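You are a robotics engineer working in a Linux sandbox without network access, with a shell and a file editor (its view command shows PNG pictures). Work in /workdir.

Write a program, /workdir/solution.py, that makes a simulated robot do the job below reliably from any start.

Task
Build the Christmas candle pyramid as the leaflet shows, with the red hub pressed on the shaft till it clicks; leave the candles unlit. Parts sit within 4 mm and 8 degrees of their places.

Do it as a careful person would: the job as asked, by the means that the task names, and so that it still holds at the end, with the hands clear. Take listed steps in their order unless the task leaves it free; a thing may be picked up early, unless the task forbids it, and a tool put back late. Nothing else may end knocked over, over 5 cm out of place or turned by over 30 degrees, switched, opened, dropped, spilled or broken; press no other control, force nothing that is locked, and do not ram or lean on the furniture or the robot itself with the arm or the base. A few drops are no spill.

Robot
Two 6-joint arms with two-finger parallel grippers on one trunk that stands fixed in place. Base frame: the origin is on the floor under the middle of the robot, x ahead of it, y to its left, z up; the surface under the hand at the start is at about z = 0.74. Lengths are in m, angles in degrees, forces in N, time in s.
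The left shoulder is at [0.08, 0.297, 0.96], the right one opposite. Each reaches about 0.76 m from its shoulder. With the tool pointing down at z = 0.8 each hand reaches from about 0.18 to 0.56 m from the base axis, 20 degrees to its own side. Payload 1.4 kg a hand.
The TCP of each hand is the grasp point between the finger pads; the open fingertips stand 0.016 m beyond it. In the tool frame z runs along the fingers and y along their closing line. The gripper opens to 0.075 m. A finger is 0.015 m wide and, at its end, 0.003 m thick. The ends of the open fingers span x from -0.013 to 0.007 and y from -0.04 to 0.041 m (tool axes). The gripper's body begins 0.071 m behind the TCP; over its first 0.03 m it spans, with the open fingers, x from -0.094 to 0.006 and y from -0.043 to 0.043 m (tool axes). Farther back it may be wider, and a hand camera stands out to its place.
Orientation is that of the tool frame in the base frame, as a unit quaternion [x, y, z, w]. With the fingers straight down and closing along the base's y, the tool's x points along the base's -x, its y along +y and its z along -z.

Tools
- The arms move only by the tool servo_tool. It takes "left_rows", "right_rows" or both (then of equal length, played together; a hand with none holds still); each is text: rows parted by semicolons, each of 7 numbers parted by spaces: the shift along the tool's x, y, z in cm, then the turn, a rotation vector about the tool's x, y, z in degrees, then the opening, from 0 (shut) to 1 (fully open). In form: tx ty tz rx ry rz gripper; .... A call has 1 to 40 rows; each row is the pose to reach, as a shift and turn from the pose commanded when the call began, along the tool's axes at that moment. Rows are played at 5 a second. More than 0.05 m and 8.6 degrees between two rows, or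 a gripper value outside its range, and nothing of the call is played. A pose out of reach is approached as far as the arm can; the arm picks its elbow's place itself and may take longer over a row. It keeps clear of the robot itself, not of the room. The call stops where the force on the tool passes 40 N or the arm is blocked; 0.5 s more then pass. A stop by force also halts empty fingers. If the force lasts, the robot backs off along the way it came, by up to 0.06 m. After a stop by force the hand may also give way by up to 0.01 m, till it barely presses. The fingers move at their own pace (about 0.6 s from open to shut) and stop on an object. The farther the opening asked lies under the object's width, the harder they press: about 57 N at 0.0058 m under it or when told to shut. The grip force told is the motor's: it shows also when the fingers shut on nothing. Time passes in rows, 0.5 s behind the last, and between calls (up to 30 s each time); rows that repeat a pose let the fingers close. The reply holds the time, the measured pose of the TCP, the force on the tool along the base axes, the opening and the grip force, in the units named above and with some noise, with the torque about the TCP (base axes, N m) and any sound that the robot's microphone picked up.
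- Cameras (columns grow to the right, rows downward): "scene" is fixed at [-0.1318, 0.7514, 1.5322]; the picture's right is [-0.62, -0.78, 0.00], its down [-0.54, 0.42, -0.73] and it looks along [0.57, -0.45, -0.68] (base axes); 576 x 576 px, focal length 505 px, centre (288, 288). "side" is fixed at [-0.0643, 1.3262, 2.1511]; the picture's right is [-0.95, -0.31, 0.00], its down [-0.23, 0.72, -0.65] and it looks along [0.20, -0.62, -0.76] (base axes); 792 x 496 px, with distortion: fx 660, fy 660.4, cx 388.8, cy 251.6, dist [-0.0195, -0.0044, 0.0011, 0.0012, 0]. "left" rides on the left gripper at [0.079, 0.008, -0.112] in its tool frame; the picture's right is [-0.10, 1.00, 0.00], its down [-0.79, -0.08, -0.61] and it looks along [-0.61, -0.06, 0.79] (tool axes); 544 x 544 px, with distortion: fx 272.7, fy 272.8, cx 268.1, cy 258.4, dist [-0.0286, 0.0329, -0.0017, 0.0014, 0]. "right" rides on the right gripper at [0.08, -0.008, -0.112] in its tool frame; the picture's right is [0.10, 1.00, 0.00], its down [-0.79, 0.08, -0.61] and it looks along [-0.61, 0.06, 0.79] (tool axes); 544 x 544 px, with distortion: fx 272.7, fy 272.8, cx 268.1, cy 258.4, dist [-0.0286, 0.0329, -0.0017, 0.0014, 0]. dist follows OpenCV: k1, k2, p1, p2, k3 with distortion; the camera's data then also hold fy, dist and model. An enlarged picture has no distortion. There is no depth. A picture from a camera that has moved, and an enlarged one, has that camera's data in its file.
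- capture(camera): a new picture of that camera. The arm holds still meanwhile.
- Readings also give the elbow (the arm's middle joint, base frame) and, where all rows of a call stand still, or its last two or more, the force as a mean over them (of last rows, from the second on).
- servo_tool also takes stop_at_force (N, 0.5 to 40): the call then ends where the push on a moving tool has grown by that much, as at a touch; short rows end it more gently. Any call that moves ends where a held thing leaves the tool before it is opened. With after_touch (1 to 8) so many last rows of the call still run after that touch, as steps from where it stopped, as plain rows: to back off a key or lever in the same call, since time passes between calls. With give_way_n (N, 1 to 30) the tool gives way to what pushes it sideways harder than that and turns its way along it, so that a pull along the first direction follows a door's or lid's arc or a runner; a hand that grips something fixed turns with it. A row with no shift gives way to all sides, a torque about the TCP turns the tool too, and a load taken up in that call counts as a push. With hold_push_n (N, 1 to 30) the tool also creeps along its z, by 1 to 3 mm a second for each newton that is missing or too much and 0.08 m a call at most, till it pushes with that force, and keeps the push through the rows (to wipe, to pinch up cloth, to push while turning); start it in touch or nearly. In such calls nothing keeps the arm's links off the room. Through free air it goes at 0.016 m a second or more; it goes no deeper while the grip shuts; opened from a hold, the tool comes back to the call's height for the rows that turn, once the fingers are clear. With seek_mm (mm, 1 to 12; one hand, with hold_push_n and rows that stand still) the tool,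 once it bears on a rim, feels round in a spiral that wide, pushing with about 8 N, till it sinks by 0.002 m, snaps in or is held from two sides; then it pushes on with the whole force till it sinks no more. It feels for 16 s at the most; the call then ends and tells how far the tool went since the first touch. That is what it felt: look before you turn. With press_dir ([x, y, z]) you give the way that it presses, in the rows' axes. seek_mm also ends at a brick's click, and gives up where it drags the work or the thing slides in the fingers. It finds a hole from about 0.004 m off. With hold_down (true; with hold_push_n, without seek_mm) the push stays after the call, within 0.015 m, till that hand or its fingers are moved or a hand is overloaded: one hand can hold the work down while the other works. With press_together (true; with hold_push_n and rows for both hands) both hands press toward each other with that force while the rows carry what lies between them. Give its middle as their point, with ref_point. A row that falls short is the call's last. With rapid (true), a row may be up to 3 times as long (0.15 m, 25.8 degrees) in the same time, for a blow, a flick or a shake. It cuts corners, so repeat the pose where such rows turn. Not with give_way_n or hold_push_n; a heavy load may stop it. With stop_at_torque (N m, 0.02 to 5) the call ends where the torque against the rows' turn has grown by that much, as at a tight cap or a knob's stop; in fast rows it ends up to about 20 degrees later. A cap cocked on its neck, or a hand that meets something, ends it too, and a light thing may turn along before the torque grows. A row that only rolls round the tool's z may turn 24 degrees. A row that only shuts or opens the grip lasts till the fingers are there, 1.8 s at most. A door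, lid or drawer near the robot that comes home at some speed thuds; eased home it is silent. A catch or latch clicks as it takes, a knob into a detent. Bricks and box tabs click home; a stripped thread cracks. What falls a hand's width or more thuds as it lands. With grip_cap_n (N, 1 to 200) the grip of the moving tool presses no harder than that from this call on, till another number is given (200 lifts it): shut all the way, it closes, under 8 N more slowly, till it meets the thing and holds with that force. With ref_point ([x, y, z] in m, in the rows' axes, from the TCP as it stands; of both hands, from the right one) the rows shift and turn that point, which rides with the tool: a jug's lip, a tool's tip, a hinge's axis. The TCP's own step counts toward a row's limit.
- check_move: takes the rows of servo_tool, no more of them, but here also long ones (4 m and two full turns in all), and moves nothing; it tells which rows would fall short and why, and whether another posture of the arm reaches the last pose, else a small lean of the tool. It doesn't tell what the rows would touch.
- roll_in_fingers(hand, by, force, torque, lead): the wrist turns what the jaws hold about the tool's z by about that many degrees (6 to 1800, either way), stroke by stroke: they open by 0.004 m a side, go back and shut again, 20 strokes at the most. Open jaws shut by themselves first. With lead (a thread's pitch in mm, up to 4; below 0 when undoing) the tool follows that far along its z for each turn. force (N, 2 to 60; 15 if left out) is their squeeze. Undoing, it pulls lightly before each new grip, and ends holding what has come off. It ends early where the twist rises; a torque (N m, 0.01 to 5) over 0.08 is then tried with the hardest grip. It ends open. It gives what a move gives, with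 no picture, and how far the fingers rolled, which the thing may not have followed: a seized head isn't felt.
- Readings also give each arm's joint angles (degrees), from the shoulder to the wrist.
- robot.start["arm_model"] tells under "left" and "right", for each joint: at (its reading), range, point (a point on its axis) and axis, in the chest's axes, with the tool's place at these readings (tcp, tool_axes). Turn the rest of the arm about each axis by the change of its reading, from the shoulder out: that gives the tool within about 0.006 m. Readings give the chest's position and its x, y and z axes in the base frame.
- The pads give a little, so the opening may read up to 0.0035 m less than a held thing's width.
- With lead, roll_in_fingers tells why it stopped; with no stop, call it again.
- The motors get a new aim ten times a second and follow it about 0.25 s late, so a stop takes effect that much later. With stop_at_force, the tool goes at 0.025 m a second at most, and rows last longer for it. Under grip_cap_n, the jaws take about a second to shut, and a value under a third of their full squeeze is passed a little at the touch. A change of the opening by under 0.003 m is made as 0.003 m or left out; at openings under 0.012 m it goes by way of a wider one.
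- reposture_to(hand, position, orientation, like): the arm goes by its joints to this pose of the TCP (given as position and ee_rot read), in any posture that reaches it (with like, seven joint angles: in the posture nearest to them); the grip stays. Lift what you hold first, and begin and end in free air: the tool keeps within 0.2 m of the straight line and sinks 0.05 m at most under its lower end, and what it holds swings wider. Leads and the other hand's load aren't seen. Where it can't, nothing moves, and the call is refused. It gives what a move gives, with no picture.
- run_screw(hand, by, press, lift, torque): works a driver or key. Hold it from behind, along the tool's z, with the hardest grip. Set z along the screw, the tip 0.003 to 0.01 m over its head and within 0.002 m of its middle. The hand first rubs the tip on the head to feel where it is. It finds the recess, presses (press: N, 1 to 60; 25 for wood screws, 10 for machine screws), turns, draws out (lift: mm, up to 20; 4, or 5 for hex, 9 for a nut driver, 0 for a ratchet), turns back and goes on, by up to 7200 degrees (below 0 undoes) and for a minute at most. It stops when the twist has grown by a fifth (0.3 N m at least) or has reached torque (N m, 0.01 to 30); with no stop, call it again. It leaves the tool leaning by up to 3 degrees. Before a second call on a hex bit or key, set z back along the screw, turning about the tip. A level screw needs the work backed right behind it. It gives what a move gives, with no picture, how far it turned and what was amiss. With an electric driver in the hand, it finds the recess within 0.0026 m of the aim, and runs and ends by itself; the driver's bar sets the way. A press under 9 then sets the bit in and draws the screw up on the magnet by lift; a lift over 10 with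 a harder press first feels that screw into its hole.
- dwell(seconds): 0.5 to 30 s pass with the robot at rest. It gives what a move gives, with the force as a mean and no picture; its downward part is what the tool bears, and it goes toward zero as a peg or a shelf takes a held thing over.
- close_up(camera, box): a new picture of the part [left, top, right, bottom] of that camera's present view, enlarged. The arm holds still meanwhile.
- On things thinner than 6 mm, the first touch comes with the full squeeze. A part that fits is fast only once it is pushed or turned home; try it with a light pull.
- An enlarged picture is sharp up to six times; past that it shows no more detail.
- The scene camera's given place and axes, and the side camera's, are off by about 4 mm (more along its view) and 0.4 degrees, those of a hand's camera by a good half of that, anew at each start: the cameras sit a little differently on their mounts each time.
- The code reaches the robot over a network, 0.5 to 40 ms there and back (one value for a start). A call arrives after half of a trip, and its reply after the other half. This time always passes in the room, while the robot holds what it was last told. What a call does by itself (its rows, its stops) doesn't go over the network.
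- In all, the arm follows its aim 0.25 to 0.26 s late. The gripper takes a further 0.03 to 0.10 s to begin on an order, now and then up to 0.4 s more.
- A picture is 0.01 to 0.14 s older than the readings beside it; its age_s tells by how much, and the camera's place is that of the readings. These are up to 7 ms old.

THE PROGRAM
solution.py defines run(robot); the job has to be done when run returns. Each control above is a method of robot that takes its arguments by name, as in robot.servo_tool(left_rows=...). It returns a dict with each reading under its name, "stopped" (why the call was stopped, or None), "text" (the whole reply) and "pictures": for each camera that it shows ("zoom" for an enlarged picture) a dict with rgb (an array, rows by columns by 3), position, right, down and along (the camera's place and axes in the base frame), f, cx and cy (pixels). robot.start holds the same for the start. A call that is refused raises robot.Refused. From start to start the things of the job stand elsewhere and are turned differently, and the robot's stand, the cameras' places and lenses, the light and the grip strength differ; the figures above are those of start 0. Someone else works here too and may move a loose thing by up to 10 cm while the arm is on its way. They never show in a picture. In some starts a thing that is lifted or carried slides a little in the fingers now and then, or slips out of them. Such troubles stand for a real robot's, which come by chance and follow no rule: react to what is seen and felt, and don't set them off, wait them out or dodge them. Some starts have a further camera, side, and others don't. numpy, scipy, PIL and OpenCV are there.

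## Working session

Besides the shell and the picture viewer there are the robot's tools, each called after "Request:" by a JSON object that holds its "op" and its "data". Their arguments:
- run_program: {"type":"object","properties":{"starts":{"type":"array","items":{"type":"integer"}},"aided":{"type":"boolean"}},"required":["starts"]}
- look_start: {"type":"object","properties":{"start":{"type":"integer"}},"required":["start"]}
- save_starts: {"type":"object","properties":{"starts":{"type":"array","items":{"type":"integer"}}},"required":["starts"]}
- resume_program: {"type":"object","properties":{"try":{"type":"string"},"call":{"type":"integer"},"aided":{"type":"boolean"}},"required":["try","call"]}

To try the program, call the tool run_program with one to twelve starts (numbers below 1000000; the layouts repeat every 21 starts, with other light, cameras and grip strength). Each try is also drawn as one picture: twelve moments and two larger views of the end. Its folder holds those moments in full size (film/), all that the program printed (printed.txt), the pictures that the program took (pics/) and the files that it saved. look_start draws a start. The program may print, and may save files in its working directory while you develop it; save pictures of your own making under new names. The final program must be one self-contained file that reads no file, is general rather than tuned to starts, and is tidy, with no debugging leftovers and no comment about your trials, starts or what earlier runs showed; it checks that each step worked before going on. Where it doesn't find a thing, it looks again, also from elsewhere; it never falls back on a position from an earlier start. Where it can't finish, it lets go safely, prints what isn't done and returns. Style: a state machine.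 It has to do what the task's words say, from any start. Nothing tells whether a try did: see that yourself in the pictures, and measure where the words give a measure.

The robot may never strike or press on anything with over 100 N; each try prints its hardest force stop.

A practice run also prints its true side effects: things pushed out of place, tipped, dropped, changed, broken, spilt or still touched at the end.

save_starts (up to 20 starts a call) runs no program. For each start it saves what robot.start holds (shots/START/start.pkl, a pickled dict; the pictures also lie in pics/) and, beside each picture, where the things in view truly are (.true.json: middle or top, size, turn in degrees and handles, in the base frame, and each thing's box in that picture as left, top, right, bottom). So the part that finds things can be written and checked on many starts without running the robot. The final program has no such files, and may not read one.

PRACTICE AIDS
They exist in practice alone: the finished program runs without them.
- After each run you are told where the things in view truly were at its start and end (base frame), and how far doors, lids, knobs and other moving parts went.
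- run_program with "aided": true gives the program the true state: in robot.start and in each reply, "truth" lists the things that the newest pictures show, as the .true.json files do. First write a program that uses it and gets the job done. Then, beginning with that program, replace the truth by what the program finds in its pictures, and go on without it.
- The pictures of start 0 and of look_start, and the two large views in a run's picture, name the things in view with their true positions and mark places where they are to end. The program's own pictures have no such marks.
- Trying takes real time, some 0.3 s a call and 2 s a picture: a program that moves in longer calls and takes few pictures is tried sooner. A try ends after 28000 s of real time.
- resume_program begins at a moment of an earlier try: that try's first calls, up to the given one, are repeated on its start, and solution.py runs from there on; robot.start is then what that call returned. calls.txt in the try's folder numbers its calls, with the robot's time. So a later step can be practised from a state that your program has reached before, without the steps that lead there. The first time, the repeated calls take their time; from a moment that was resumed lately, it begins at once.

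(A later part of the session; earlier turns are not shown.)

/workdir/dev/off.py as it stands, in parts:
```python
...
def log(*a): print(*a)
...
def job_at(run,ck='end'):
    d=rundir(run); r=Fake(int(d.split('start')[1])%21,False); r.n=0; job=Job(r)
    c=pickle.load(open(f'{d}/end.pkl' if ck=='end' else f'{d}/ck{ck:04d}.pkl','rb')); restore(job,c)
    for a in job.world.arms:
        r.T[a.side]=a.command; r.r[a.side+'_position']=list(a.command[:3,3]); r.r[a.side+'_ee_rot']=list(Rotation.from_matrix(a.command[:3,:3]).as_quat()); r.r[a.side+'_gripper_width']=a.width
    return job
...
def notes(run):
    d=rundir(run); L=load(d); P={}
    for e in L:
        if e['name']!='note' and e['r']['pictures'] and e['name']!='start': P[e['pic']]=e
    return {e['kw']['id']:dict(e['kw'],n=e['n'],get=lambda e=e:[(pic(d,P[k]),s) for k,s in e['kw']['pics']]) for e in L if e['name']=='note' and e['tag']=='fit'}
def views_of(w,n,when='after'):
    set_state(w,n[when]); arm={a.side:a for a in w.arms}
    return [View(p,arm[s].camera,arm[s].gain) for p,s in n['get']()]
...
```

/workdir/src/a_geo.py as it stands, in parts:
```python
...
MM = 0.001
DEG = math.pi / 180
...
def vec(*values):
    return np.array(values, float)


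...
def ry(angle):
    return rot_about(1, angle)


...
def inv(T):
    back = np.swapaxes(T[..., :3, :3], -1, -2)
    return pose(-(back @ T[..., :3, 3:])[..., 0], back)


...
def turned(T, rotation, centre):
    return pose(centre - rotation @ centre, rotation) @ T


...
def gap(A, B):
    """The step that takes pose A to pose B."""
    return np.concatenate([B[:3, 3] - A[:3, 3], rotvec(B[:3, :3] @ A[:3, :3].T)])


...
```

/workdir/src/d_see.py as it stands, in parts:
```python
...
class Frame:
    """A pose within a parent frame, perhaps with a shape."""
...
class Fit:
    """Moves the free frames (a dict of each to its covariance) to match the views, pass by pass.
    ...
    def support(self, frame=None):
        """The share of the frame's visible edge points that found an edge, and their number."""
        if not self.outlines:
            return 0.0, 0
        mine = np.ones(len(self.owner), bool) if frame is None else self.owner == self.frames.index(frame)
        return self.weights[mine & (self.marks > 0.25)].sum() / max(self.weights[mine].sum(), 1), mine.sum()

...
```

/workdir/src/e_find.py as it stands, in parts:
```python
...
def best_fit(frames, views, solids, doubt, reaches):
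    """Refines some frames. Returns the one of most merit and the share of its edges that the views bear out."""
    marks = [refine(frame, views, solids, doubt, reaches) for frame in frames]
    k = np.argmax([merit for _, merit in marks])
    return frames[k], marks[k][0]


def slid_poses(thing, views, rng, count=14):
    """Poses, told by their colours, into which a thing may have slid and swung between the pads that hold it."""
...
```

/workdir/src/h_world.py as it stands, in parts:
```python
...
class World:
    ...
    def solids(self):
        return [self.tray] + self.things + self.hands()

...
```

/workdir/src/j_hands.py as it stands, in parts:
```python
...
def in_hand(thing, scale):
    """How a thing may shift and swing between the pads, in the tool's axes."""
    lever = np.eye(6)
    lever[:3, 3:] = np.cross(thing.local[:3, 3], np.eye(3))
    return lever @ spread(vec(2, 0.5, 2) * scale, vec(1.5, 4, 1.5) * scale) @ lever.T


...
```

```bash
cd /workdir; cat src/d_see.py; sed -n '/^def refine/,$p' src/e_find.py
```

```text
# ---------------------------------------------------------------------------------------------
# Seeing: frames with uncertain poses are fitted so that their shapes' edges lie on the pictures'.
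# ---------------------------------------------------------------------------------------------

def spread(shift, turn):
    """A pose's covariance from its deviations in millimetres and degrees, for all axes or each."""
    return np.diag(np.concatenate([np.ones(3) * shift * MM, np.ones(3) * turn * DEG]) ** 2 + 1e-12)


class Frame:
    """A pose within a parent frame, perhaps with a shape."""

    def __init__(self, local, parent=None, shape=None):
        self.local, self.parent, self.shape = np.array(local), parent, shape

    @property
    def T(self):
        return self.local if self.parent is None else self.parent.T @ self.local

    @property
    def middle(self):
        return apply(self.T, self.shape.centre)

    def chain(self):
        return [self] + (self.parent.chain() if self.parent else [])

    def attach(self, parent):
        self.local = self.T if parent is None else inv(parent.T) @ self.T
        self.parent = parent


def camera_pose(picture):
    u, _, v = np.linalg.svd(np.column_stack([picture['right'], picture['down'], picture['along']]))
    return pose(picture['position'], u @ v)


def log_colour(rgb):
    """Brightness, warmth (red over blue) and hue (purple over green), all as logarithms."""
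    return np.log(rgb + np.float32(8)) @ np.float32([(1 / 3, 1, 1), (1 / 3, 0, -2), (1 / 3, -1, 1)])


GREY = 140
CONTRAST = np.float32((1, 1.4, 1.4))
COLOUR_RANGES = np.float32([
    [(2.8, 0.4, 0.04), (5.5, 1.3, 0.42)],        # TEAK
    [(3.4, 0.3, -0.22), (5.6, 1.08, 0.0)],       # PINE
    [(2.8, 0.75, 0.75), (5.2, 2.2, 2.2)],        # RED
    [(2.6, -0.25, -1.6), (4.7, 0.15, -0.7)],     # GREEN
    [(4.2, 0.04, -0.05), (6.0, 0.18, 0.05)],     # WHITE
    [(1.0, 0.0, -0.1), (4.5, 0.2, 0.12)],        # BLACK
    [(1.0, -0.25, -0.12), (5.5, 0.04, 0.06)],    # TRAY
    [(1.0, -1.0, -1.0), (3.9, 2.2, 2.2)],        # HOLE
    [(4.0, 0.0, -0.65), (6.0, 1.3, 0.05)],       # BRASS
    [(3.5, 0.8, -0.25), (5.4, 2.0, 0.35)]])      # ORANGE


def resemblance(logs, stuff, softness=(0.4, 0.14, 0.1)):
    """How well balanced colours suit a stuff, from 0 to 1."""
    ranges = COLOUR_RANGES[stuff]
    excess = np.maximum(np.maximum(ranges[..., 0, :] - logs, logs - ranges[..., 1, :]), 0)
    return 1 / (1 + excess ** 2 @ np.float32(softness) ** -2)


class View:
    """A picture and the frame of its camera. Pixels here are those of a lens without distortion.
    The gain, once it is known, makes the tray a neutral GREY."""

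    def __init__(self, picture, camera, gain=None):
        self.camera, self.gain, self.blinds = camera, gain, []
        self.rgb = np.asarray(picture['rgb'], np.uint8)
        self.size = vec(*self.rgb.shape[1::-1])
        self.focal = vec(picture['f'], picture.get('fy', picture['f']))
        self.middle = vec(picture['cx'], picture['cy'])
        self.dist = picture.get('dist')
        self.levels = [self.rgb]

    def keep(self, blinds):
        """Fixes the camera where it is now, with the solids that are in its way and may move on."""
        self.camera, self.blinds = Frame(self.camera.T), [Frame(solid.T, None, solid.shape) for solid in blinds]
        return self

    def shows(self, points, solids=()):
        shown = self.inside(self.pixels(points)[0], 5)
        for solid in [*self.blinds, *solids]:
            back, margin = inv(solid.T), 2 * MM if solid in self.blinds else -0.2 * MM
            shown[shown] = ~solid.shape.hides(apply(back, self.camera.T[:3, 3]), apply(back, points[shown]), margin)
        return shown

    def pixels(self, points):
        seen = apply(inv(self.camera.T), points)
        depth = np.maximum(seen[..., 2], 1e-3)
        return seen[..., :2] / depth[..., None] * self.focal + self.middle, depth

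    def rays(self, pixels):
        flat = (pixels - self.middle) / self.focal
        return unit(np.concatenate([flat, np.ones(flat.shape[:-1] + (1,))], -1) @ self.camera.T[:3, :3].T)

    def on_level(self, pixels, z):
        rays, eye = self.rays(pixels), self.camera.T[:3, 3]
        return eye + rays * ((z - eye[2]) / np.minimum(rays[..., 2:], -1e-3))

    def inside(self, pixels, border=0):
        return ((pixels > border) & (pixels < self.size - border)).all(-1)

    def distorted(self, pixels):
        if self.dist is None:
            return pixels
        k1, k2, p1, p2, k3 = self.dist
        x, y = np.moveaxis(np.clip((pixels - self.middle) / self.focal, -2, 2), -1, 0)
        r2 = x * x + y * y
        scale = 1 + r2 * (k1 + r2 * (k2 + r2 * k3))
        return np.stack([x * scale + 2 * p1 * x * y + p2 * (r2 + 2 * x * x),
                         y * scale + 2 * p2 * x * y + p1 * (r2 + 2 * y * y)], -1) * self.focal + self.middle

    def sample(self, pixels, level=0):
        """Colours at a two-dimensional array of pixels, blurred by halving the picture level times."""
        while len(self.levels) <= level:
            self.levels.append(cv2.pyrDown(self.levels[-1]))
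        where = ((self.distorted(pixels) - 0.5) / 2 ** level).astype(np.float32)
        colours = cv2.remap(self.levels[level], where, None, cv2.INTER_LINEAR, borderMode=cv2.BORDER_REPLICATE)
        return np.float32(colours) if self.gain is None else colours * self.gain

    def balance(self, tray):
        """Sets the gain from the brighter of the greyish pixels on the tray's top."""
        self.gain = None
        pixels = self.pixels(apply(tray.T, tray.shape.skin[np.abs(tray.shape.skin[:, 2]) < 0.1 * MM]))[0]
        colours = self.sample(pixels[self.inside(pixels, 5)][None])[0]
        logs = log_colour(colours)
        self.gain = GREY / np.median(colours[(norm(logs[:, 1:]) < 0.4) & (logs[:, 0] > np.percentile(logs[:, 0], 40))], 0)
        return self.gain


class Outline:
    """The points of some frames' edges that show in a view."""

    def __init__(self, view, frames, solids, spacing=5.0, most=150):
        self.view = view
        eye = view.camera.T[:3, 3]
        found = []
        for k, frame in enumerate(frames):
            T = frame.T
            local, tangent, own, other, lottery = frame.shape.outline(apply(inv(T), eye))
            point = apply(T, local)
            pixel, depth = view.pixels(point)
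            step = view.pixels(point + tangent @ T[:3, :3].T * frame.shape.spacing * MM)[0] - pixel
            chance = np.where(view.inside(pixel, 5) & (depth > 0.03), norm(step) / spacing, 0)
            limit = most * (3 if frame.shape.radius > 0.1 else 1.5)
            keep = lottery < chance * min(1, limit / max(chance.sum(), 1))
            found.append((local[keep], point[keep], unit(step[keep]), own[keep], other[keep], np.full(keep.sum(), k)))
        local, point, tangent, own, other, owner = (np.concatenate(column) for column in zip(*found))
        shown = np.ones(len(point), bool)
        for solid in [*solids, *view.blinds]:
            back = inv(solid.T)
            mine = owner == (frames.index(solid) if solid in frames else -1)
            for group, margin in ((mine, -0.25 * MM), (~mine, getattr(solid, 'blur', 0.6 * MM))):
                i = np.flatnonzero(group & shown)
                if len(i):
                    shown[i] = ~solid.shape.hides(apply(back, eye), apply(back, point[i]), margin)
        self.frames = frames
        self.local, self.tangent, self.own, self.other, self.owner = (
            column[shown] for column in (local, tangent, own, other, owner))
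        self.normal = self.tangent[:, ::-1] * (-1, 1)
        self.pixel, self.depth = view.pixels(point[shown])

    def __len__(self):
        return len(self.owner)

    def points(self):
        poses = np.array([frame.T for frame in self.frames])[self.owner]
        return np.einsum('pij,pj->pi', poses[:, :3, :3], self.local) + poses[:, :3, 3]

    def weights(self):
        """An edge with the same stuff on both sides often doesn't show, so little hangs on its being found."""
        view, points = self.view, self.points()
        eye, faint = view.camera.T[:3, 3], self.own == self.other
        beside = view.rays(view.pixels(points)[0] + self.normal * (1.2 * MM * view.focal[0] / self.depth)[:, None])
        for k, frame in enumerate(self.frames):
            i = np.flatnonzero((self.owner == k) & (self.other < 0))
            if len(i) and frame.shape.radius < 0.1:
                faint[i] = frame.shape.hides(apply(inv(frame.T), eye), apply(inv(frame.T), eye + beside[i]), 0)
        return np.where(faint, 0.25, 1)

    def linearise(self, free):
        """How far each point has moved along its normal, and how that changes with the free frames."""
        view, points = self.view, self.points()
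        pixel, depth = view.pixels(points)
        scaled = self.normal * view.focal
        slope = np.column_stack([scaled, -(self.normal * (pixel - view.middle)).sum(1)]) / depth[:, None]
        slope = slope @ view.camera.T[:3, :3].T
        jacobian = np.zeros((len(points), 6 * len(free)))
        chains, watcher = [frame.chain() for frame in self.frames], view.camera.chain()
        for k, frame in enumerate(free):
            sign = (np.array([frame in chain for chain in chains], int) - (frame in watcher))[self.owner]
            i = np.flatnonzero(sign)
            if len(i):
                axes = frame.parent.T[:3, :3] if frame.parent else np.eye(3)
                push = slope[i] * sign[i, None]
                jacobian[i, 6 * k:6 * k + 3] = push @ axes
                jacobian[i, 6 * k + 3:6 * k + 6] = np.cross(points[i] - frame.T[:3, 3], push) @ axes
        return ((pixel - self.pixel) * self.normal).sum(1), jacobian

    def measure(self, reach):
        """Finds the three likeliest edges within reach pixels across each point."""
        level = int(np.clip(math.ceil(math.log2(max(reach, 1) / 14)), 0, 3))
        self.reach, self.stride = reach, 2 ** level
        stride = self.stride
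        half = math.ceil(reach / stride) + 3
        line = self.pixel[:, None] + np.arange(-half, half + 1)[:, None] * stride * self.normal[:, None]
        before, middle, after = (self.view.sample(line + k * stride * self.tangent[:, None], level)
                                 for k in (-1.5, 0, 1.5))
        colour = (before + middle + after) / 3
        slope = norm(colour[:, 2:] - colour[:, :-2])
        sideways = norm(after - before)[:, 2:-2] * (2 / 3)
        left, peak, right = slope[:, :-2], slope[:, 1:-1], slope[:, 2:]
        logs = log_colour(colour)
        inner, outer = logs[:, :-4], logs[:, 4:]
        contrast = norm((outer - inner) * CONTRAST)
        score = contrast ** 2 / (contrast ** 2 + 0.15 ** 2) * peak ** 2 / (peak ** 2 + 4 * sideways ** 2 + 25)
        own, other = self.own[:, None], self.other[:, None]
        score *= np.where(own == HOLE, np.clip((outer[..., 0] - inner[..., 0]) / 0.2, 0.1, 1), 1)
        if self.view.gain is not None:
            beyond = resemblance(outer, np.where(other < 0, own, other))
            shade = np.clip((3.2 - inner[..., 0]) / 0.5, 0, 0.8) * (own == GREEN)
            score *= np.where(own == HOLE, 1, np.maximum(resemblance(inner, own), shade))
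            score *= np.where(other >= 0, beyond, 1 - 0.35 * beyond * (own != TRAY))
        score *= (peak > left) & (peak >= right) & self.view.inside(line[:, 2:-2], 2 * stride)
        offset = np.arange(2 - half, half - 1) + (right - left) / np.maximum(2 * (2 * peak - left - right), 1e-6)
        best = np.argsort(-score, 1)[:, :3]
        self.score = np.take_along_axis(score, best, 1)
        self.offset = np.where(self.score > 0, np.take_along_axis(offset, best, 1), 0) * stride


class Fit:
    """Moves the free frames (a dict of each to its covariance) to match the views, pass by pass.
    Each pass looks for edges within its reach, in millimetres."""

    def __init__(self, views, frames, solids, free, reaches=(4, 1.5), most=150):
        self.free, self.rng = list(free), np.random.default_rng(0)
        priors = [frame.local.copy() for frame in self.free]
        self.information = np.zeros((6 * len(free),) * 2)
        for k, frame in enumerate(self.free):
            self.information[6 * k:6 * k + 6, 6 * k:6 * k + 6] = np.linalg.inv(free[frame])
        self.covariance = np.linalg.inv(self.information)
        for reach in reaches:
            self.outlines = [o for o in (Outline(view, frames, solids, most=most) for view in views) if len(o)]
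            if not self.outlines:
                break
            for o in self.outlines:
                o.measure(max(3.0, reach * MM * o.view.focal[0] / np.median(o.depth)))
            self.gather(frames)
            for shares in ((0.5, 0.35, 0.25, 0.18), (0.12, 0.12)):
                moved, jacobian = (np.concatenate(c) for c in zip(*(o.linearise(self.free) for o in self.outlines)))
                wish = np.concatenate([gap(frame.local, prior) for frame, prior in zip(self.free, priors)])
                miss, step = self.offset - moved[:, None], np.zeros(len(wish))
                if reach > 2 and len(shares) > 2:
                    for k in range(0, len(wish), 6):
                        step[k:k + 6] = self.explore(jacobian[:, k:k + 6], miss - (jacobian @ step)[:, None],
                                                     self.information[k:k + 6, k:k + 6], wish[k:k + 6])
                    shares = shares[2:]
                steps, stiffness = self.descend(step[None], slice(None), jacobian, miss, self.information, wish, shares)
                self.covariance = np.linalg.inv(stiffness[0])
                for frame, step in zip(self.free, steps.reshape(-1, 6)):
                    frame.local = nudged(frame.local, step)
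            miss = (miss - (jacobian @ steps[0])[:, None]) / np.maximum(1.2 * self.stride, reach / 4 * self.scale)[:, None]
            self.marks = (self.score * np.exp(-0.5 * miss ** 2)).max(1)
        self.frames, self.weights = frames, np.concatenate([o.weights() for o in self.outlines] + [np.zeros(0)])

    def gather(self, frames):
        """Pools the outlines' measurements. The errors of a shape don't average out over its points."""
        self.offset, self.score, self.owner = (np.concatenate([getattr(o, name) for o in self.outlines])
                                               for name in ('offset', 'score', 'owner'))
        self.reach, self.stride = (np.concatenate([np.full(len(o), getattr(o, name)) for o in self.outlines])
                                   for name in ('reach', 'stride'))
        self.scale = np.concatenate([o.view.focal[0] * MM / o.depth for o in self.outlines])
        worth = np.array([40 if frame.shape.radius > 0.1 else 20 for frame in frames])
        self.crowd = np.maximum(np.bincount(self.owner, minlength=len(frames)) / worth, 1)[self.owner]

    def likelihood(self, rows, miss, share):
        width = np.maximum(0.8 * self.stride[rows], self.reach[rows] * share)
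        return self.score[rows] * np.exp(-0.5 * (miss / width[:, None]) ** 2), width

    def descend(self, steps, rows, jacobian, miss, information, wish, shares):
        """Improves several steps at once, trusting the edges within ever smaller shares of the reach."""
        for share in shares:
            belief, width = self.likelihood(rows, miss - (steps @ jacobian.T)[..., None], share)
            noise = (1.5 * width) ** 2 + (0.3 * self.scale[rows]) ** 2 * self.crowd[rows]
            belief /= (belief.sum(-1, keepdims=True) + 0.08) * noise[:, None]
            stiffness = information + (jacobian.T * belief.sum(-1)[:, None]) @ jacobian
            pull = information @ wish + (belief * miss).sum(-1) @ jacobian
            steps = np.linalg.solve(stiffness, pull[..., None])[..., 0]
        return steps, stiffness

    def explore(self, jacobian, miss, information, wish, count=40):
        """The best step for one frame, among those that begin with a few edges drawn by lot."""
        rows = np.flatnonzero(jacobian.any(1) & (self.score[:, 0] > 0.15))
        if len(rows) < 8:
            return np.zeros(6)
        rows = rows[::1 + len(rows) // 300]
        jacobian, miss, score = jacobian[rows], miss[rows], self.score[rows]
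        point, which = np.divmod(self.rng.choice(score.size, (count, 5), p=score.ravel() / score.sum()), 3)
        slopes = jacobian[point] / self.stride[rows][point, None] / 2
        pull = information @ wish + np.einsum('hpd,hp->hd', slopes, miss[point, which] / self.stride[rows][point] / 2)
        steps = np.linalg.solve(information + np.swapaxes(slopes, 1, 2) @ slopes, pull[..., None])[..., 0]
        steps[0] = self.descend(np.zeros((1, 6)), rows, jacobian, miss, information, wish, (0.5, 0.35))[0]
        steps = self.descend(steps, rows, jacobian, miss, information, wish, (0.25, 0.18, 0.12))[0]
        belief = self.likelihood(rows, miss - (steps @ jacobian.T)[..., None], 0.1)[0].sum(-1)
        strain = np.einsum('hi,ij,hj->h', steps - wish, information, steps - wish)
        return steps[(np.log(belief + 0.08).sum(1) * min(1, 80 / len(rows)) - 6 * np.log1p(strain / 12)).argmax()]

    def support(self, frame=None):
        """The share of the frame's visible edge points that found an edge, and their number."""
        if not self.outlines:
            return 0.0, 0
        mine = np.ones(len(self.owner), bool) if frame is None else self.owner == self.frames.index(frame)
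        return self.weights[mine & (self.marks > 0.25)].sum() / max(self.weights[mine].sum(), 1), mine.sum()

    def spread(self, frame):
        k = 6 * self.free.index(frame)
        return self.covariance[k:k + 6, k:k + 6]
def refine(frame, views, solids, doubt, reaches, any_spin=True):
    """Fits a frame to views that were kept. Returns the share of its edges that they bear out, and their merit."""
    upright = frame.T[2, 2] > 0.9995 and not frame.shape.flat
    centre = Frame(frame.T @ pose(frame.shape.centre))
    frame.attach(centre)
    free = {centre: spread(doubt, vec(0.05, 0.05, 2) * doubt if upright else 2 * doubt)}
    if frame.shape.spots and any_spin:
        Fit(views, [frame], solids + [frame], free, reaches[:2])
        respin(frame, spin_scores(frame.T, frame.shape.spots, views, solids + [frame]))
        reaches = reaches[1:]
    share, count = Fit(views, [frame], solids + [frame], free, reaches).support()
    frame.attach(None)
    frame.seen = share, count
    return share * min(1, count / 120), (share - 0.55) * math.sqrt(count) - 0.5 * (frame.T[2, 2] < -0.6)


def twins(frame):
    """Poses with nearly the same outline: a flat part turned over, the squat hub upright at any turn,
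    a lying part end for end."""
    shape, poses = frame.shape, []
    if shape.flat:
        poses = [frame.T @ turned(pose(), rx(math.pi), np.median(shape.skin, axis=0))]
    elif shape.symmetry == 6:
        poses = pose(frame.middle - shape.centre if frame.T[2, 2] > 0.9 else frame.middle * (1, 1, 0), rz(np.arange(4) * 15 * DEG))
    elif abs(frame.T[2, 2]) < 0.5:
        poses = shifted(turned(frame.T, rz(math.pi), frame.middle), np.outer((-14, -7, 0, 7, 14), frame.T[:3, 2] * (1, 1, 0)) * MM)
    return [frame] + [Frame(T, None, shape) for T in poses]


def best_fit(frames, views, solids, doubt, reaches):
    """Refines some frames. Returns the one of most merit and the share of its edges that the views bear out."""
    marks = [refine(frame, views, solids, doubt, reaches) for frame in frames]
    k = np.argmax([merit for _, merit in marks])
    return frames[k], marks[k][0]


def slid_poses(thing, views, rng, count=14):
    """Poses, told by their colours, into which a thing may have slid and swung between the pads that hold it."""
    shape, size = thing.shape, rng.choice((0.15, 0.4, 1), (20000, 1))
    local = pose(rng.normal(0, 0.6 * shape.radius, (len(size), 3)) * (1, 0, 1) * size, ry(rng.normal(0, size[:, 0]))) @ thing.local
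    T = np.float32(thing.parent.T @ local[shape.distance(apply(inv(local), (-0.003, 0, 0.006))) < 4 * MM][:4000])
    points, stuff, weight = probes(shape, rng)
    score = np.zeros(len(T))
    for view in views if len(T) else ():
        pixels = view.pixels(apply(T, points))[0]
        score += (resemblance(log_colour(view.sample(pixels, 1)), stuff, (0.2, 0.04, 0.04)) * view.inside(pixels)) @ weight
    found, corners = [thing.T], shape.corners[::4]
    for guess in T[np.argsort(-score)[:600]]:
        if len(found) < count and norm(apply(np.array(found), corners) - apply(guess, corners)).max(1).min() > 9 * MM:
            found.append(np.float64(guess))
    return found


def detect(kind, count, views, guesses, solids):
    """Up to count frames with the kind's shape that the views bear out and that lie in none of the solids."""
    tried, found = [], []
    for score, T in guesses:
        frame = Frame(T, None, kind.shape)
        if score > 0.15 and len(tried) < kind.tries and sum(norm(frame.middle - other.middle) < 22 * MM for other in tried) < 3 and not any(
                overlap(frame, other, 6 * MM) for other in solids[1:]):
            tried.append(frame)
    marks = [refine(frame, best_views(views, frame, 3), solids, 4, (9, 6, 3)) for frame in tried]
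    for (share, _), frame in sorted(zip(marks, tried), key=lambda item: -item[0][1]):
        if share > 0.3 and len(found) < count and not any(overlap(frame, other) for other in found + solids[1:]):
            frame, share = best_fit(twins(frame), best_views(views, frame, 5), solids + found, 2, (5, 4, 3))
            frame.share = share  # dev
            if share > 0.48:
                found.append(frame)
    return found
```

```bash
cd /workdir; cat src/c_parts.py; cat dev/t2.py dev/off.py dev/ed.py
```

```text
# ---------------------------------------------------------------------------------------------
# The kit. The world frame is the tray's: origin on its top, x away from the robot, y to the left.
# ---------------------------------------------------------------------------------------------

TABLE_EDGE = -265 * MM


def tray_shape():
    """The board with its racks for pillars, candles, figures and paddles."""
    s = Shape(2.5, 4.5).box(-212, 129.6, -380, 380, -9, 0, TRAY, foot=False)
    s.box(-102, -74, -290, -124, 0, 12, TRAY).box(-176, -148, -215, -39, 0, 12, TRAY).box(-178, -146, -16, 128, 0, 10, TRAY)
    for y in (0, 56, 112):
        s.disc((-162, y), 3.5, 10, HOLE, TRAY)
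    for x in (-140.1, -4.1):
        s.box(x - 12.9, x + 12.7, 153, 337, 0, 20, TRAY).box(x + 44.2, x + 49.8, 153, 337, 0, 19.8, TRAY)
        for y in (170, 245, 320):
            s.mark(rectangle(x - 6.1, x + 6.1, y - 3.9, y + 3.9), 20, HOLE, TRAY)
    return s.done()


def base_shape():
    s = Shape(1.5, 5).prism(ring(102.7 / math.cos(math.pi / 8), 8, math.pi / 8), 0, 18, TEAK)
    for centre in ring(73.5, 4, math.pi / 4):
        s.disc(centre, 4.6, 18, HOLE, TEAK)
    for centre in ring(85, 4):
        s.disc(centre, 7.4, 18, HOLE, BRASS).disc(centre, 15, 18, BRASS, TEAK)
    return s.disc((0, 0), 4.2, 18, HOLE, BRASS).disc((0, 0), 8, 18, BRASS, TEAK).done(4)


def cross_shape():
    s = Shape()
    for k in range(2):
        s.prism(rectangle(-85.2, 85.2, -10.7, 10.7, 5.5), 0, 9, TEAK, pose(rotation=rz((k + 0.5) * math.pi / 2)))
    for centre in ring(73.5, 4, math.pi / 4):
        s.disc(centre, 5, 9, HOLE, TEAK)
    s.lathe([(17, 0), (17, 9), (13.7, 11.5), (13.7, 22.5), (12.2, 24)], TEAK)
    return s.disc((0, 0), 4.9, 24, HOLE, TEAK).done(4)


def turntable_shape():
    s = Shape().lathe([(55.9, 13.9), (55.9, 23.05)], WHITE, creases=(1,))
    s.lathe([(2.5, 0), (3.7, 2), (3.7, 13.9)], PINE)
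    s.lathe([(4, 23.05), (4, 163), (3, 164), (2.5, 164), (2.5, 177.6), (1.3, 180)], PINE)
    for centre in ring(35, 3, math.pi):
        s.disc(centre, 3.4, 23.05, HOLE, WHITE)
    return s.done(3)


def hub_shape():
    s = Shape().lathe([(27, 0), (28.9, 2), (28.9, 20)], RED, creases=(2,))
    s.lathe([(7, 20), (5, 24), (8, 31), (6.2, 36.6), (4.2, 38)], RED)
    for k in range(6):
        s.mark(rectangle(13.2, 24.8, -3.7, 3.7) @ rz(k * math.pi / 3)[:2, :2].T, 20, HOLE, RED)
    return s.done(6)


def pillar_shape():
    half = [(8, 10), (8, 24.3), (5.6, 28.5), (7.6, 33.3), (5.6, 38.5), (7.5, 48.5)]
    return Shape().lathe([(2.6, 0), (4, 1.8), (4, 10)] + half + [(r, 136 - z) for r, z in half[::-1]]
                         + [(4, 126), (4, 135), (2.5, 137)], PINE).done()


def candle_shape():
    return Shape().lathe([(5.8, 0), (7, 1.5), (7, 66), (1.3, 74)], RED).done()


def tree_shape():
    s = Shape().lathe([(1.8, 0), (3, 1.2), (3, 7), (9, 7), (9, 10), (4.5, 10), (4.5, 15)], PINE)
    return s.lathe([(15, 15), (15, 23.6), (10.5, 28), (12, 28), (12, 36.7), (7.7, 41), (9, 41), (9, 49.7), (5, 54),
                    (6, 54), (0.7, 67)], GREEN).done()


def snowman_shape():
    """It faces along x."""
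    s = Shape().lathe([(1.8, 0), (3, 1.2), (3, 7)], PINE)
    s.lathe([(8.6, 7), (11.9, 10.8), (13.7, 15), (14, 19.2), (13.2, 23.5), (11, 27.7), (8.6, 30.2)], WHITE)
    s.lathe([(9.2, 30.2), (9.2, 32.6)], RED).lathe([(8, 32.6), (9.5, 35.4), (10, 38.4), (9.4, 41.7), (7.6, 45)], WHITE)
    for radius, angle, z in ((14.6, 0, 19), (13.5, 0, 24.5), (10, 21, 42), (10, -21, 42)):
        s.spot(polar(radius, angle * DEG, z), HOLE)
    for radius in (11, 12, 13, 14):
        s.spot(vec(radius, 0, 38.5), ORANGE)
    return s.lathe([(11, 45), (11, 47.4), (7, 47.4), (7, 59)], BLACK).done()


def paddle_shape():
    """Origin at the middle of the tenon's end; x along the stem, z up."""
    along = pose((0, 0, 0), vec((0, 0, 1), (1, 0, 0), (0, 1, 0)))
    s = Shape().prism(rectangle(-5, 5, 13, 23.7, 0.7), -5.1, 56.7, PINE, along, sharp=False)
    s.box(-5.1, 5.1, -3.1, 3.1, 0, 13, PINE, sharp=False)
    half = vec((52.3, 9), (96, 21.8), (99.5, 21.4), (102.4, 19.4), (106.8, 12.8), (110.7, 4.7))
    s.prism(np.vstack([half * (1, -1), half[::-1]]), -1, 1, PINE, pose((0, 0, 18.3), rx(30.5 * DEG)), sharp=False)
    return s.done()


def finger_shape(side):
    """The finger on the tool's +y or -y side, measured from its pad."""
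    s = Shape(1.5)
    cuts = [with_z(rectangle(back, 6, *sorted((side * inner, side * outer))), z) for z, back, inner, outer in
            ((14.5, -6.4, 0, 2.7), (-12, -30, 0.9, 7.1), (-50, -64, 2.7, 23.2), (-63.5, -97, 2.7, 24.5))]
    for upper, lower in zip(cuts, cuts[1:]):
        s.loft(lower, upper, BLACK, sharp=False, foot=False, lid=upper is cuts[0])
    s.box(-97, 7, *sorted((side * -8, side * 25)), -72, -63.5)
    return s.done()


def palm_shape():
    """The gripper's body and motor."""
    s = Shape(grain=7).box(-95, 7, -44, 44, -92, -64).box(-95, -70, -16, 16, -112, -92)
    return s.prism(ring(30, 12, 0, (-44, 0)), -196, -92).done()


def camera_shape():
    """The hand camera on its stalk, in the tool's axes but from the lens."""
    s = Shape().box(-98, 0, -6, 6, -18, -6)
    return s.box(-12, 12, -14, 14, -26, -3, frame=pose(rotation=ry(-38 * DEG))).done()
from off import *
ims=[]
exec(open('hook.py').read().split('def overlay')[1].split('_match=')[0].join(['def overlay','']))
for run,ids in(('034_start47',[66]),('034_start60',[42])):
    job=job_at(run); w=job.world; N=notes(run)
    for i in ids:
      res=[]
      for tilt,dx,dz in itertools.product((0,5,10,15,20),(-2,0,2),(-2,0,2)):
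        n=N[i]; views=views_of(w,n,'after'); t=w.arms[0].held; l0=t.local
        t.local=shifted(turned(t.local,ry(tilt*DEG),(-.003,0,.006)),(dx*MM,0,dz*MM))
        free={t:in_hand(t,1)}
        fit=Fit(views,[t],w.solids(),free,(2,2,1.2))
        res.append((np.log(fit.marks+.08).mean(),fit.support(t),np.round(gap(l0,t.local)/vec(MM,MM,MM,DEG,DEG,DEG),1),t.local))
      res.sort(key=lambda r:-r[0])
      for r in res[:12:2]: print(run,'%.3f'%r[0],'%.2f/%d'%r[1],r[2])
      t.local=res[0][3]; fit=Fit(views,[t],w.solids(),free,(1.2,))
      for v in views[1:]:
        im=overlay(v,None,fit=fit,scale=2); c=(v.pixels(t.middle)[0]*2).astype(int); im=cv2.copyMakeBorder(im,400,400,400,400,0); ims.append(cv2.resize(im[c[1]:c[1]+800,c[0]+150:c[0]+650],(400,640),interpolation=cv2.INTER_AREA))
cv2.imwrite('../tmp/b.png',np.hstack(ims)[:,:,::-1])
# offline harness: restore a checkpoint on a stand-in robot, replay the logged looks
from base import *
import glob,pickle
from fake import Fake
_h=open('/workdir/dev/hook.py').read(); exec(_h[_h.index('_ARM='):_h.index('_choose=')])
def log(*a): print(*a)
import base as _b; _b.log=log
def rundir(run): return sorted(glob.glob(f'/workdir/runs/{run}') or glob.glob(f'/workdir/runs/{run}*'))[0]
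_kinds={}; _prep=Kind.prepare
def _prep2(self,arm):
    if self.name not in _kinds: _prep(self,arm); _kinds[self.name]=self.grasps,self.widths,self.costs,self.square
    self.grasps,self.widths,self.costs,self.square=_kinds[self.name]
Kind.prepare=_prep2
make_kinds=functools.cache(make_kinds); tray_shape=functools.cache(tray_shape); palm_shape=functools.cache(palm_shape); finger_shape=functools.cache(finger_shape); camera_shape=functools.cache(camera_shape)
def job_at(run,ck='end'):
    d=rundir(run); r=Fake(int(d.split('start')[1])%21,False); r.n=0; job=Job(r)
    c=pickle.load(open(f'{d}/end.pkl' if ck=='end' else f'{d}/ck{ck:04d}.pkl','rb')); restore(job,c)
    for a in job.world.arms:
        r.T[a.side]=a.command; r.r[a.side+'_position']=list(a.command[:3,3]); r.r[a.side+'_ee_rot']=list(Rotation.from_matrix(a.command[:3,:3]).as_quat()); r.r[a.side+'_gripper_width']=a.width
    return job
def set_state(w,st):
    fr=w.parts+[None]*0
    for a,d in zip(w.arms,st['arms']):
        a.hand.local=d['T']; a.camera.local=d['cam']; a.stalk.local=pose(d['cam'][:3,3]); a.width=d['width']; a.gain=d['gain']; a.held=None
        for f,s in zip(a.fingers,(1,-1)): f.local=pose((0,s*a.width/2,0))
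    for t,(n,T,p) in zip(w.parts,st['things']):
        t.known=n!='?'; t.parent=None; t.local=T
    for t,(n,T,p) in zip(w.parts,st['things']):
        if p is not None:
            Frame.attach(t,w.parts[p] if p>=0 else w.arms[p+2].hand)
            if p<0: w.arms[p+2].held=t
def notes(run):
    d=rundir(run); L=load(d); P={}
    for e in L:
        if e['name']!='note' and e['r']['pictures'] and e['name']!='start': P[e['pic']]=e
    return {e['kw']['id']:dict(e['kw'],n=e['n'],get=lambda e=e:[(pic(d,P[k]),s) for k,s in e['kw']['pics']]) for e in L if e['name']=='note' and e['tag']=='fit'}
def views_of(w,n,when='after'):
    set_state(w,n[when]); arm={a.side:a for a in w.arms}
    return [View(p,arm[s].camera,arm[s].gain) for p,s in n['get']()]
def kept(w,N,ids):
    return [v.keep(w.hands()) for i in ids for v in views_of(w,N[i])]
def sub(f,a,b):
    f='/workdir/'+f; s=open(f).read(); assert s.count(a)==1,(f,a,s.count(a)); open(f,'w').write(s.replace(a,b))
def between(f,a,b,new):
    f='/workdir/'+f; s=open(f).read(); i=s.index(a); j=s.index(b,i) if b else len(s); open(f,'w').write(s[:i]+new+s[j:])
A,B,C,Dd,E,F,G,H,I,J,K=('src/'+n+'.py' for n in 'a_geo b_shape c_parts d_see e_find f_arm g_plan h_world i_grips j_hands k_job'.split())
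```

```bash
cd /workdir/dev; export OMP_NUM_THREADS=1 OPENBLAS_NUM_THREADS=1; cat > t3.py <<'E'
from off import *
import time
for run,ids in(('034_start47',[66,67,68,69]),('034_start60',[42,43,44])):
    job=job_at(run); w=job.world; N=notes(run)
    for i in ids:
        n=N[i]; views=views_of(w,n,'after'); t=w.arms[0].held; l0=t.local; T0=t.T
        print(run,i,len(views))
        t0=time.time()
        frames=[Frame(T,None,t.shape) for T in slid_poses(t,views,w.rng)]
        frame,share=best_fit(frames,views,[s for s in w.solids() if s is not t],3,(9,5,2.5))
        print('   regain %.2f'%share,np.round(gap(l0,inv(t.parent.T)@frame.T)/vec(MM,MM,MM,DEG,DEG,DEG),1),'first %.2f'%frames[0].seen[0],'%.1fs'%(time.time()-t0))
        t0=time.time()
        for tilt in (0,-12,-6,6,12):
            t.local=turned(l0,ry(tilt*DEG),(-.003,0,.006))
            fit=Fit(views,[t],w.solids(),{t:in_hand(t,1)},(4,2,1.2))
            print('   swing',tilt,'%.3f'%np.log(fit.marks+.08).mean(),'%.2f/%d'%fit.support(t),np.round(gap(l0,t.local)/vec(MM,MM,MM,DEG,DEG,DEG),1))
        print('%.1fs'%(time.time()-t0))
E
python3 t3.py
```

```text
034_start47 66 3
   regain 0.74 [ 1.6  0.2  2.8 -1.2  8.  -0.6] first 0.72 0.3s
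   swing 0 -1.177 0.60/370 [-0.1 -0.3 -0.3  0.3 -0.5  0.2]
   swing -12 -1.214 0.54/371 [-0.6 -0.3 -1.   0.4 -1.8  0.3]
   swing -6 -1.185 0.58/375 [-0.4 -0.3 -0.6  0.3 -1.1  0.3]
   swing 6 -1.225 0.60/379 [ 0.1 -0.2  0.   0.2  0.3  0. ]
   swing 12 -1.029 0.69/383 [ 1.6 -0.   2.6 -0.3  8.  -1. ]
0.2s
034_start47 67 3
   regain 0.74 [ 0.   0.2  0.1  1.1  0.1 -1.6] first 0.73 0.3s
   swing 0 -1.180 0.59/374 [-0.   0.1  0.  -0.1 -0.  -0.1]
   swing -12 -1.209 0.54/374 [-0.5  0.  -0.6  0.1 -1.3  0.1]
   swing -6 -1.189 0.56/374 [-0.3  0.1 -0.4 -0.  -0.8  0. ]
   swing 6 -1.201 0.60/382 [ 0.2  0.2  0.5 -0.2  0.9 -0.3]
   swing 12 -1.009 0.68/384 [ 1.8  0.4  3.1 -0.7  8.7 -1.2]
0.2s
034_start47 68 3
   regain 0.74 [ 1.9  0.3  3.4 -1.5  9.4 -0.7] first 0.71 0.3s
   swing 0 -1.158 0.60/369 [-0.1 -0.2 -0.2  0.2 -0.4  0.1]
   swing -12 -1.210 0.54/369 [-0.6 -0.3 -0.9  0.3 -1.8  0.3]
   swing -6 -1.200 0.56/372 [-0.4 -0.2 -0.5  0.2 -1.   0.2]
   swing 6 -1.158 0.62/370 [ 0.1 -0.2  0.1  0.2  0.3 -0. ]
   swing 12 -0.987 0.71/381 [ 1.7  0.1  2.9 -0.5  8.3 -1.2]
0.2s
034_start47 69 3
   regain 0.76 [ 2.   0.6  3.6 -1.6  9.8 -1.1] first 0.71 0.3s
   swing 0 -1.178 0.60/370 [ 0. -0.  0.  0.  0.  0.]
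   swing -12 -1.229 0.53/372 [-0.5 -0.1 -0.7  0.1 -1.5  0.2]
   swing -6 -1.198 0.56/372 [-0.3 -0.  -0.4  0.1 -0.9  0.1]
   swing 6 -1.170 0.60/371 [ 0.1  0.   0.2  0.   0.4 -0.1]
   swing 12 -1.034 0.71/382 [ 2.   0.4  3.3 -0.7  9.3 -1.3]
0.2s
034_start60 42 3
   regain 0.80 [ 2.1 -0.5  3.2 -0.1  9.3 -0.1] first 0.74 0.5s
   swing 0 -1.122 0.62/360 [ 0.1 -0.1 -0.1  0.   0.2 -0.2]
   swing -12 -1.180 0.57/361 [-0.5 -0.  -0.9 -0.1 -1.4 -0.1]
   swing -6 -1.152 0.57/361 [-0.2 -0.1 -0.5 -0.1 -0.6 -0.1]
   swing 6 -1.141 0.63/359 [ 0.3 -0.1  0.2  0.   0.8 -0.3]
   swing 12 -0.953 0.75/367 [ 2.1 -0.5  3.   0.3  9.  -0.5]
0.2s
034_start60 43 3
   regain 0.80 [ 2.1 -0.1  3.5 -0.2  9.4 -0.3] first 0.73 0.3s
   swing 0 -1.120 0.63/361 [ 0.1  0.1  0.2 -0.1  0.4 -0.1]
   swing -12 -1.166 0.57/362 [-0.5  0.2 -0.5 -0.1 -1.2 -0.1]
   swing -6 -1.136 0.58/359 [-0.2  0.  -0.2 -0.  -0.5 -0. ]
   swing 6 -1.127 0.62/359 [ 0.3  0.   0.4 -0.   0.9 -0.1]
   swing 12 -0.955 0.75/368 [ 2.1 -0.2  3.3 -0.   9.2 -0.5]
0.2s
034_start60 44 3
   regain 0.80 [ 2.  -0.1  3.6 -0.4  9.5 -0.4] first 0.74 0.4s
   swing 0 -1.076 0.65/361 [-0.1 -0.2  0.   0.2 -0.1  0.1]
   swing -12 -1.116 0.60/361 [-0.5 -0.1 -0.5  0.1 -1.1  0.1]
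   swing -6 -1.090 0.62/362 [-0.3 -0.2 -0.2  0.1 -0.5  0.1]
   swing 6 -1.075 0.66/361 [ 0.1 -0.2  0.3  0.2  0.4  0. ]
   swing 12 -0.924 0.76/366 [ 2.  -0.1  3.4 -0.   9.3 -0.5]
0.2s
```

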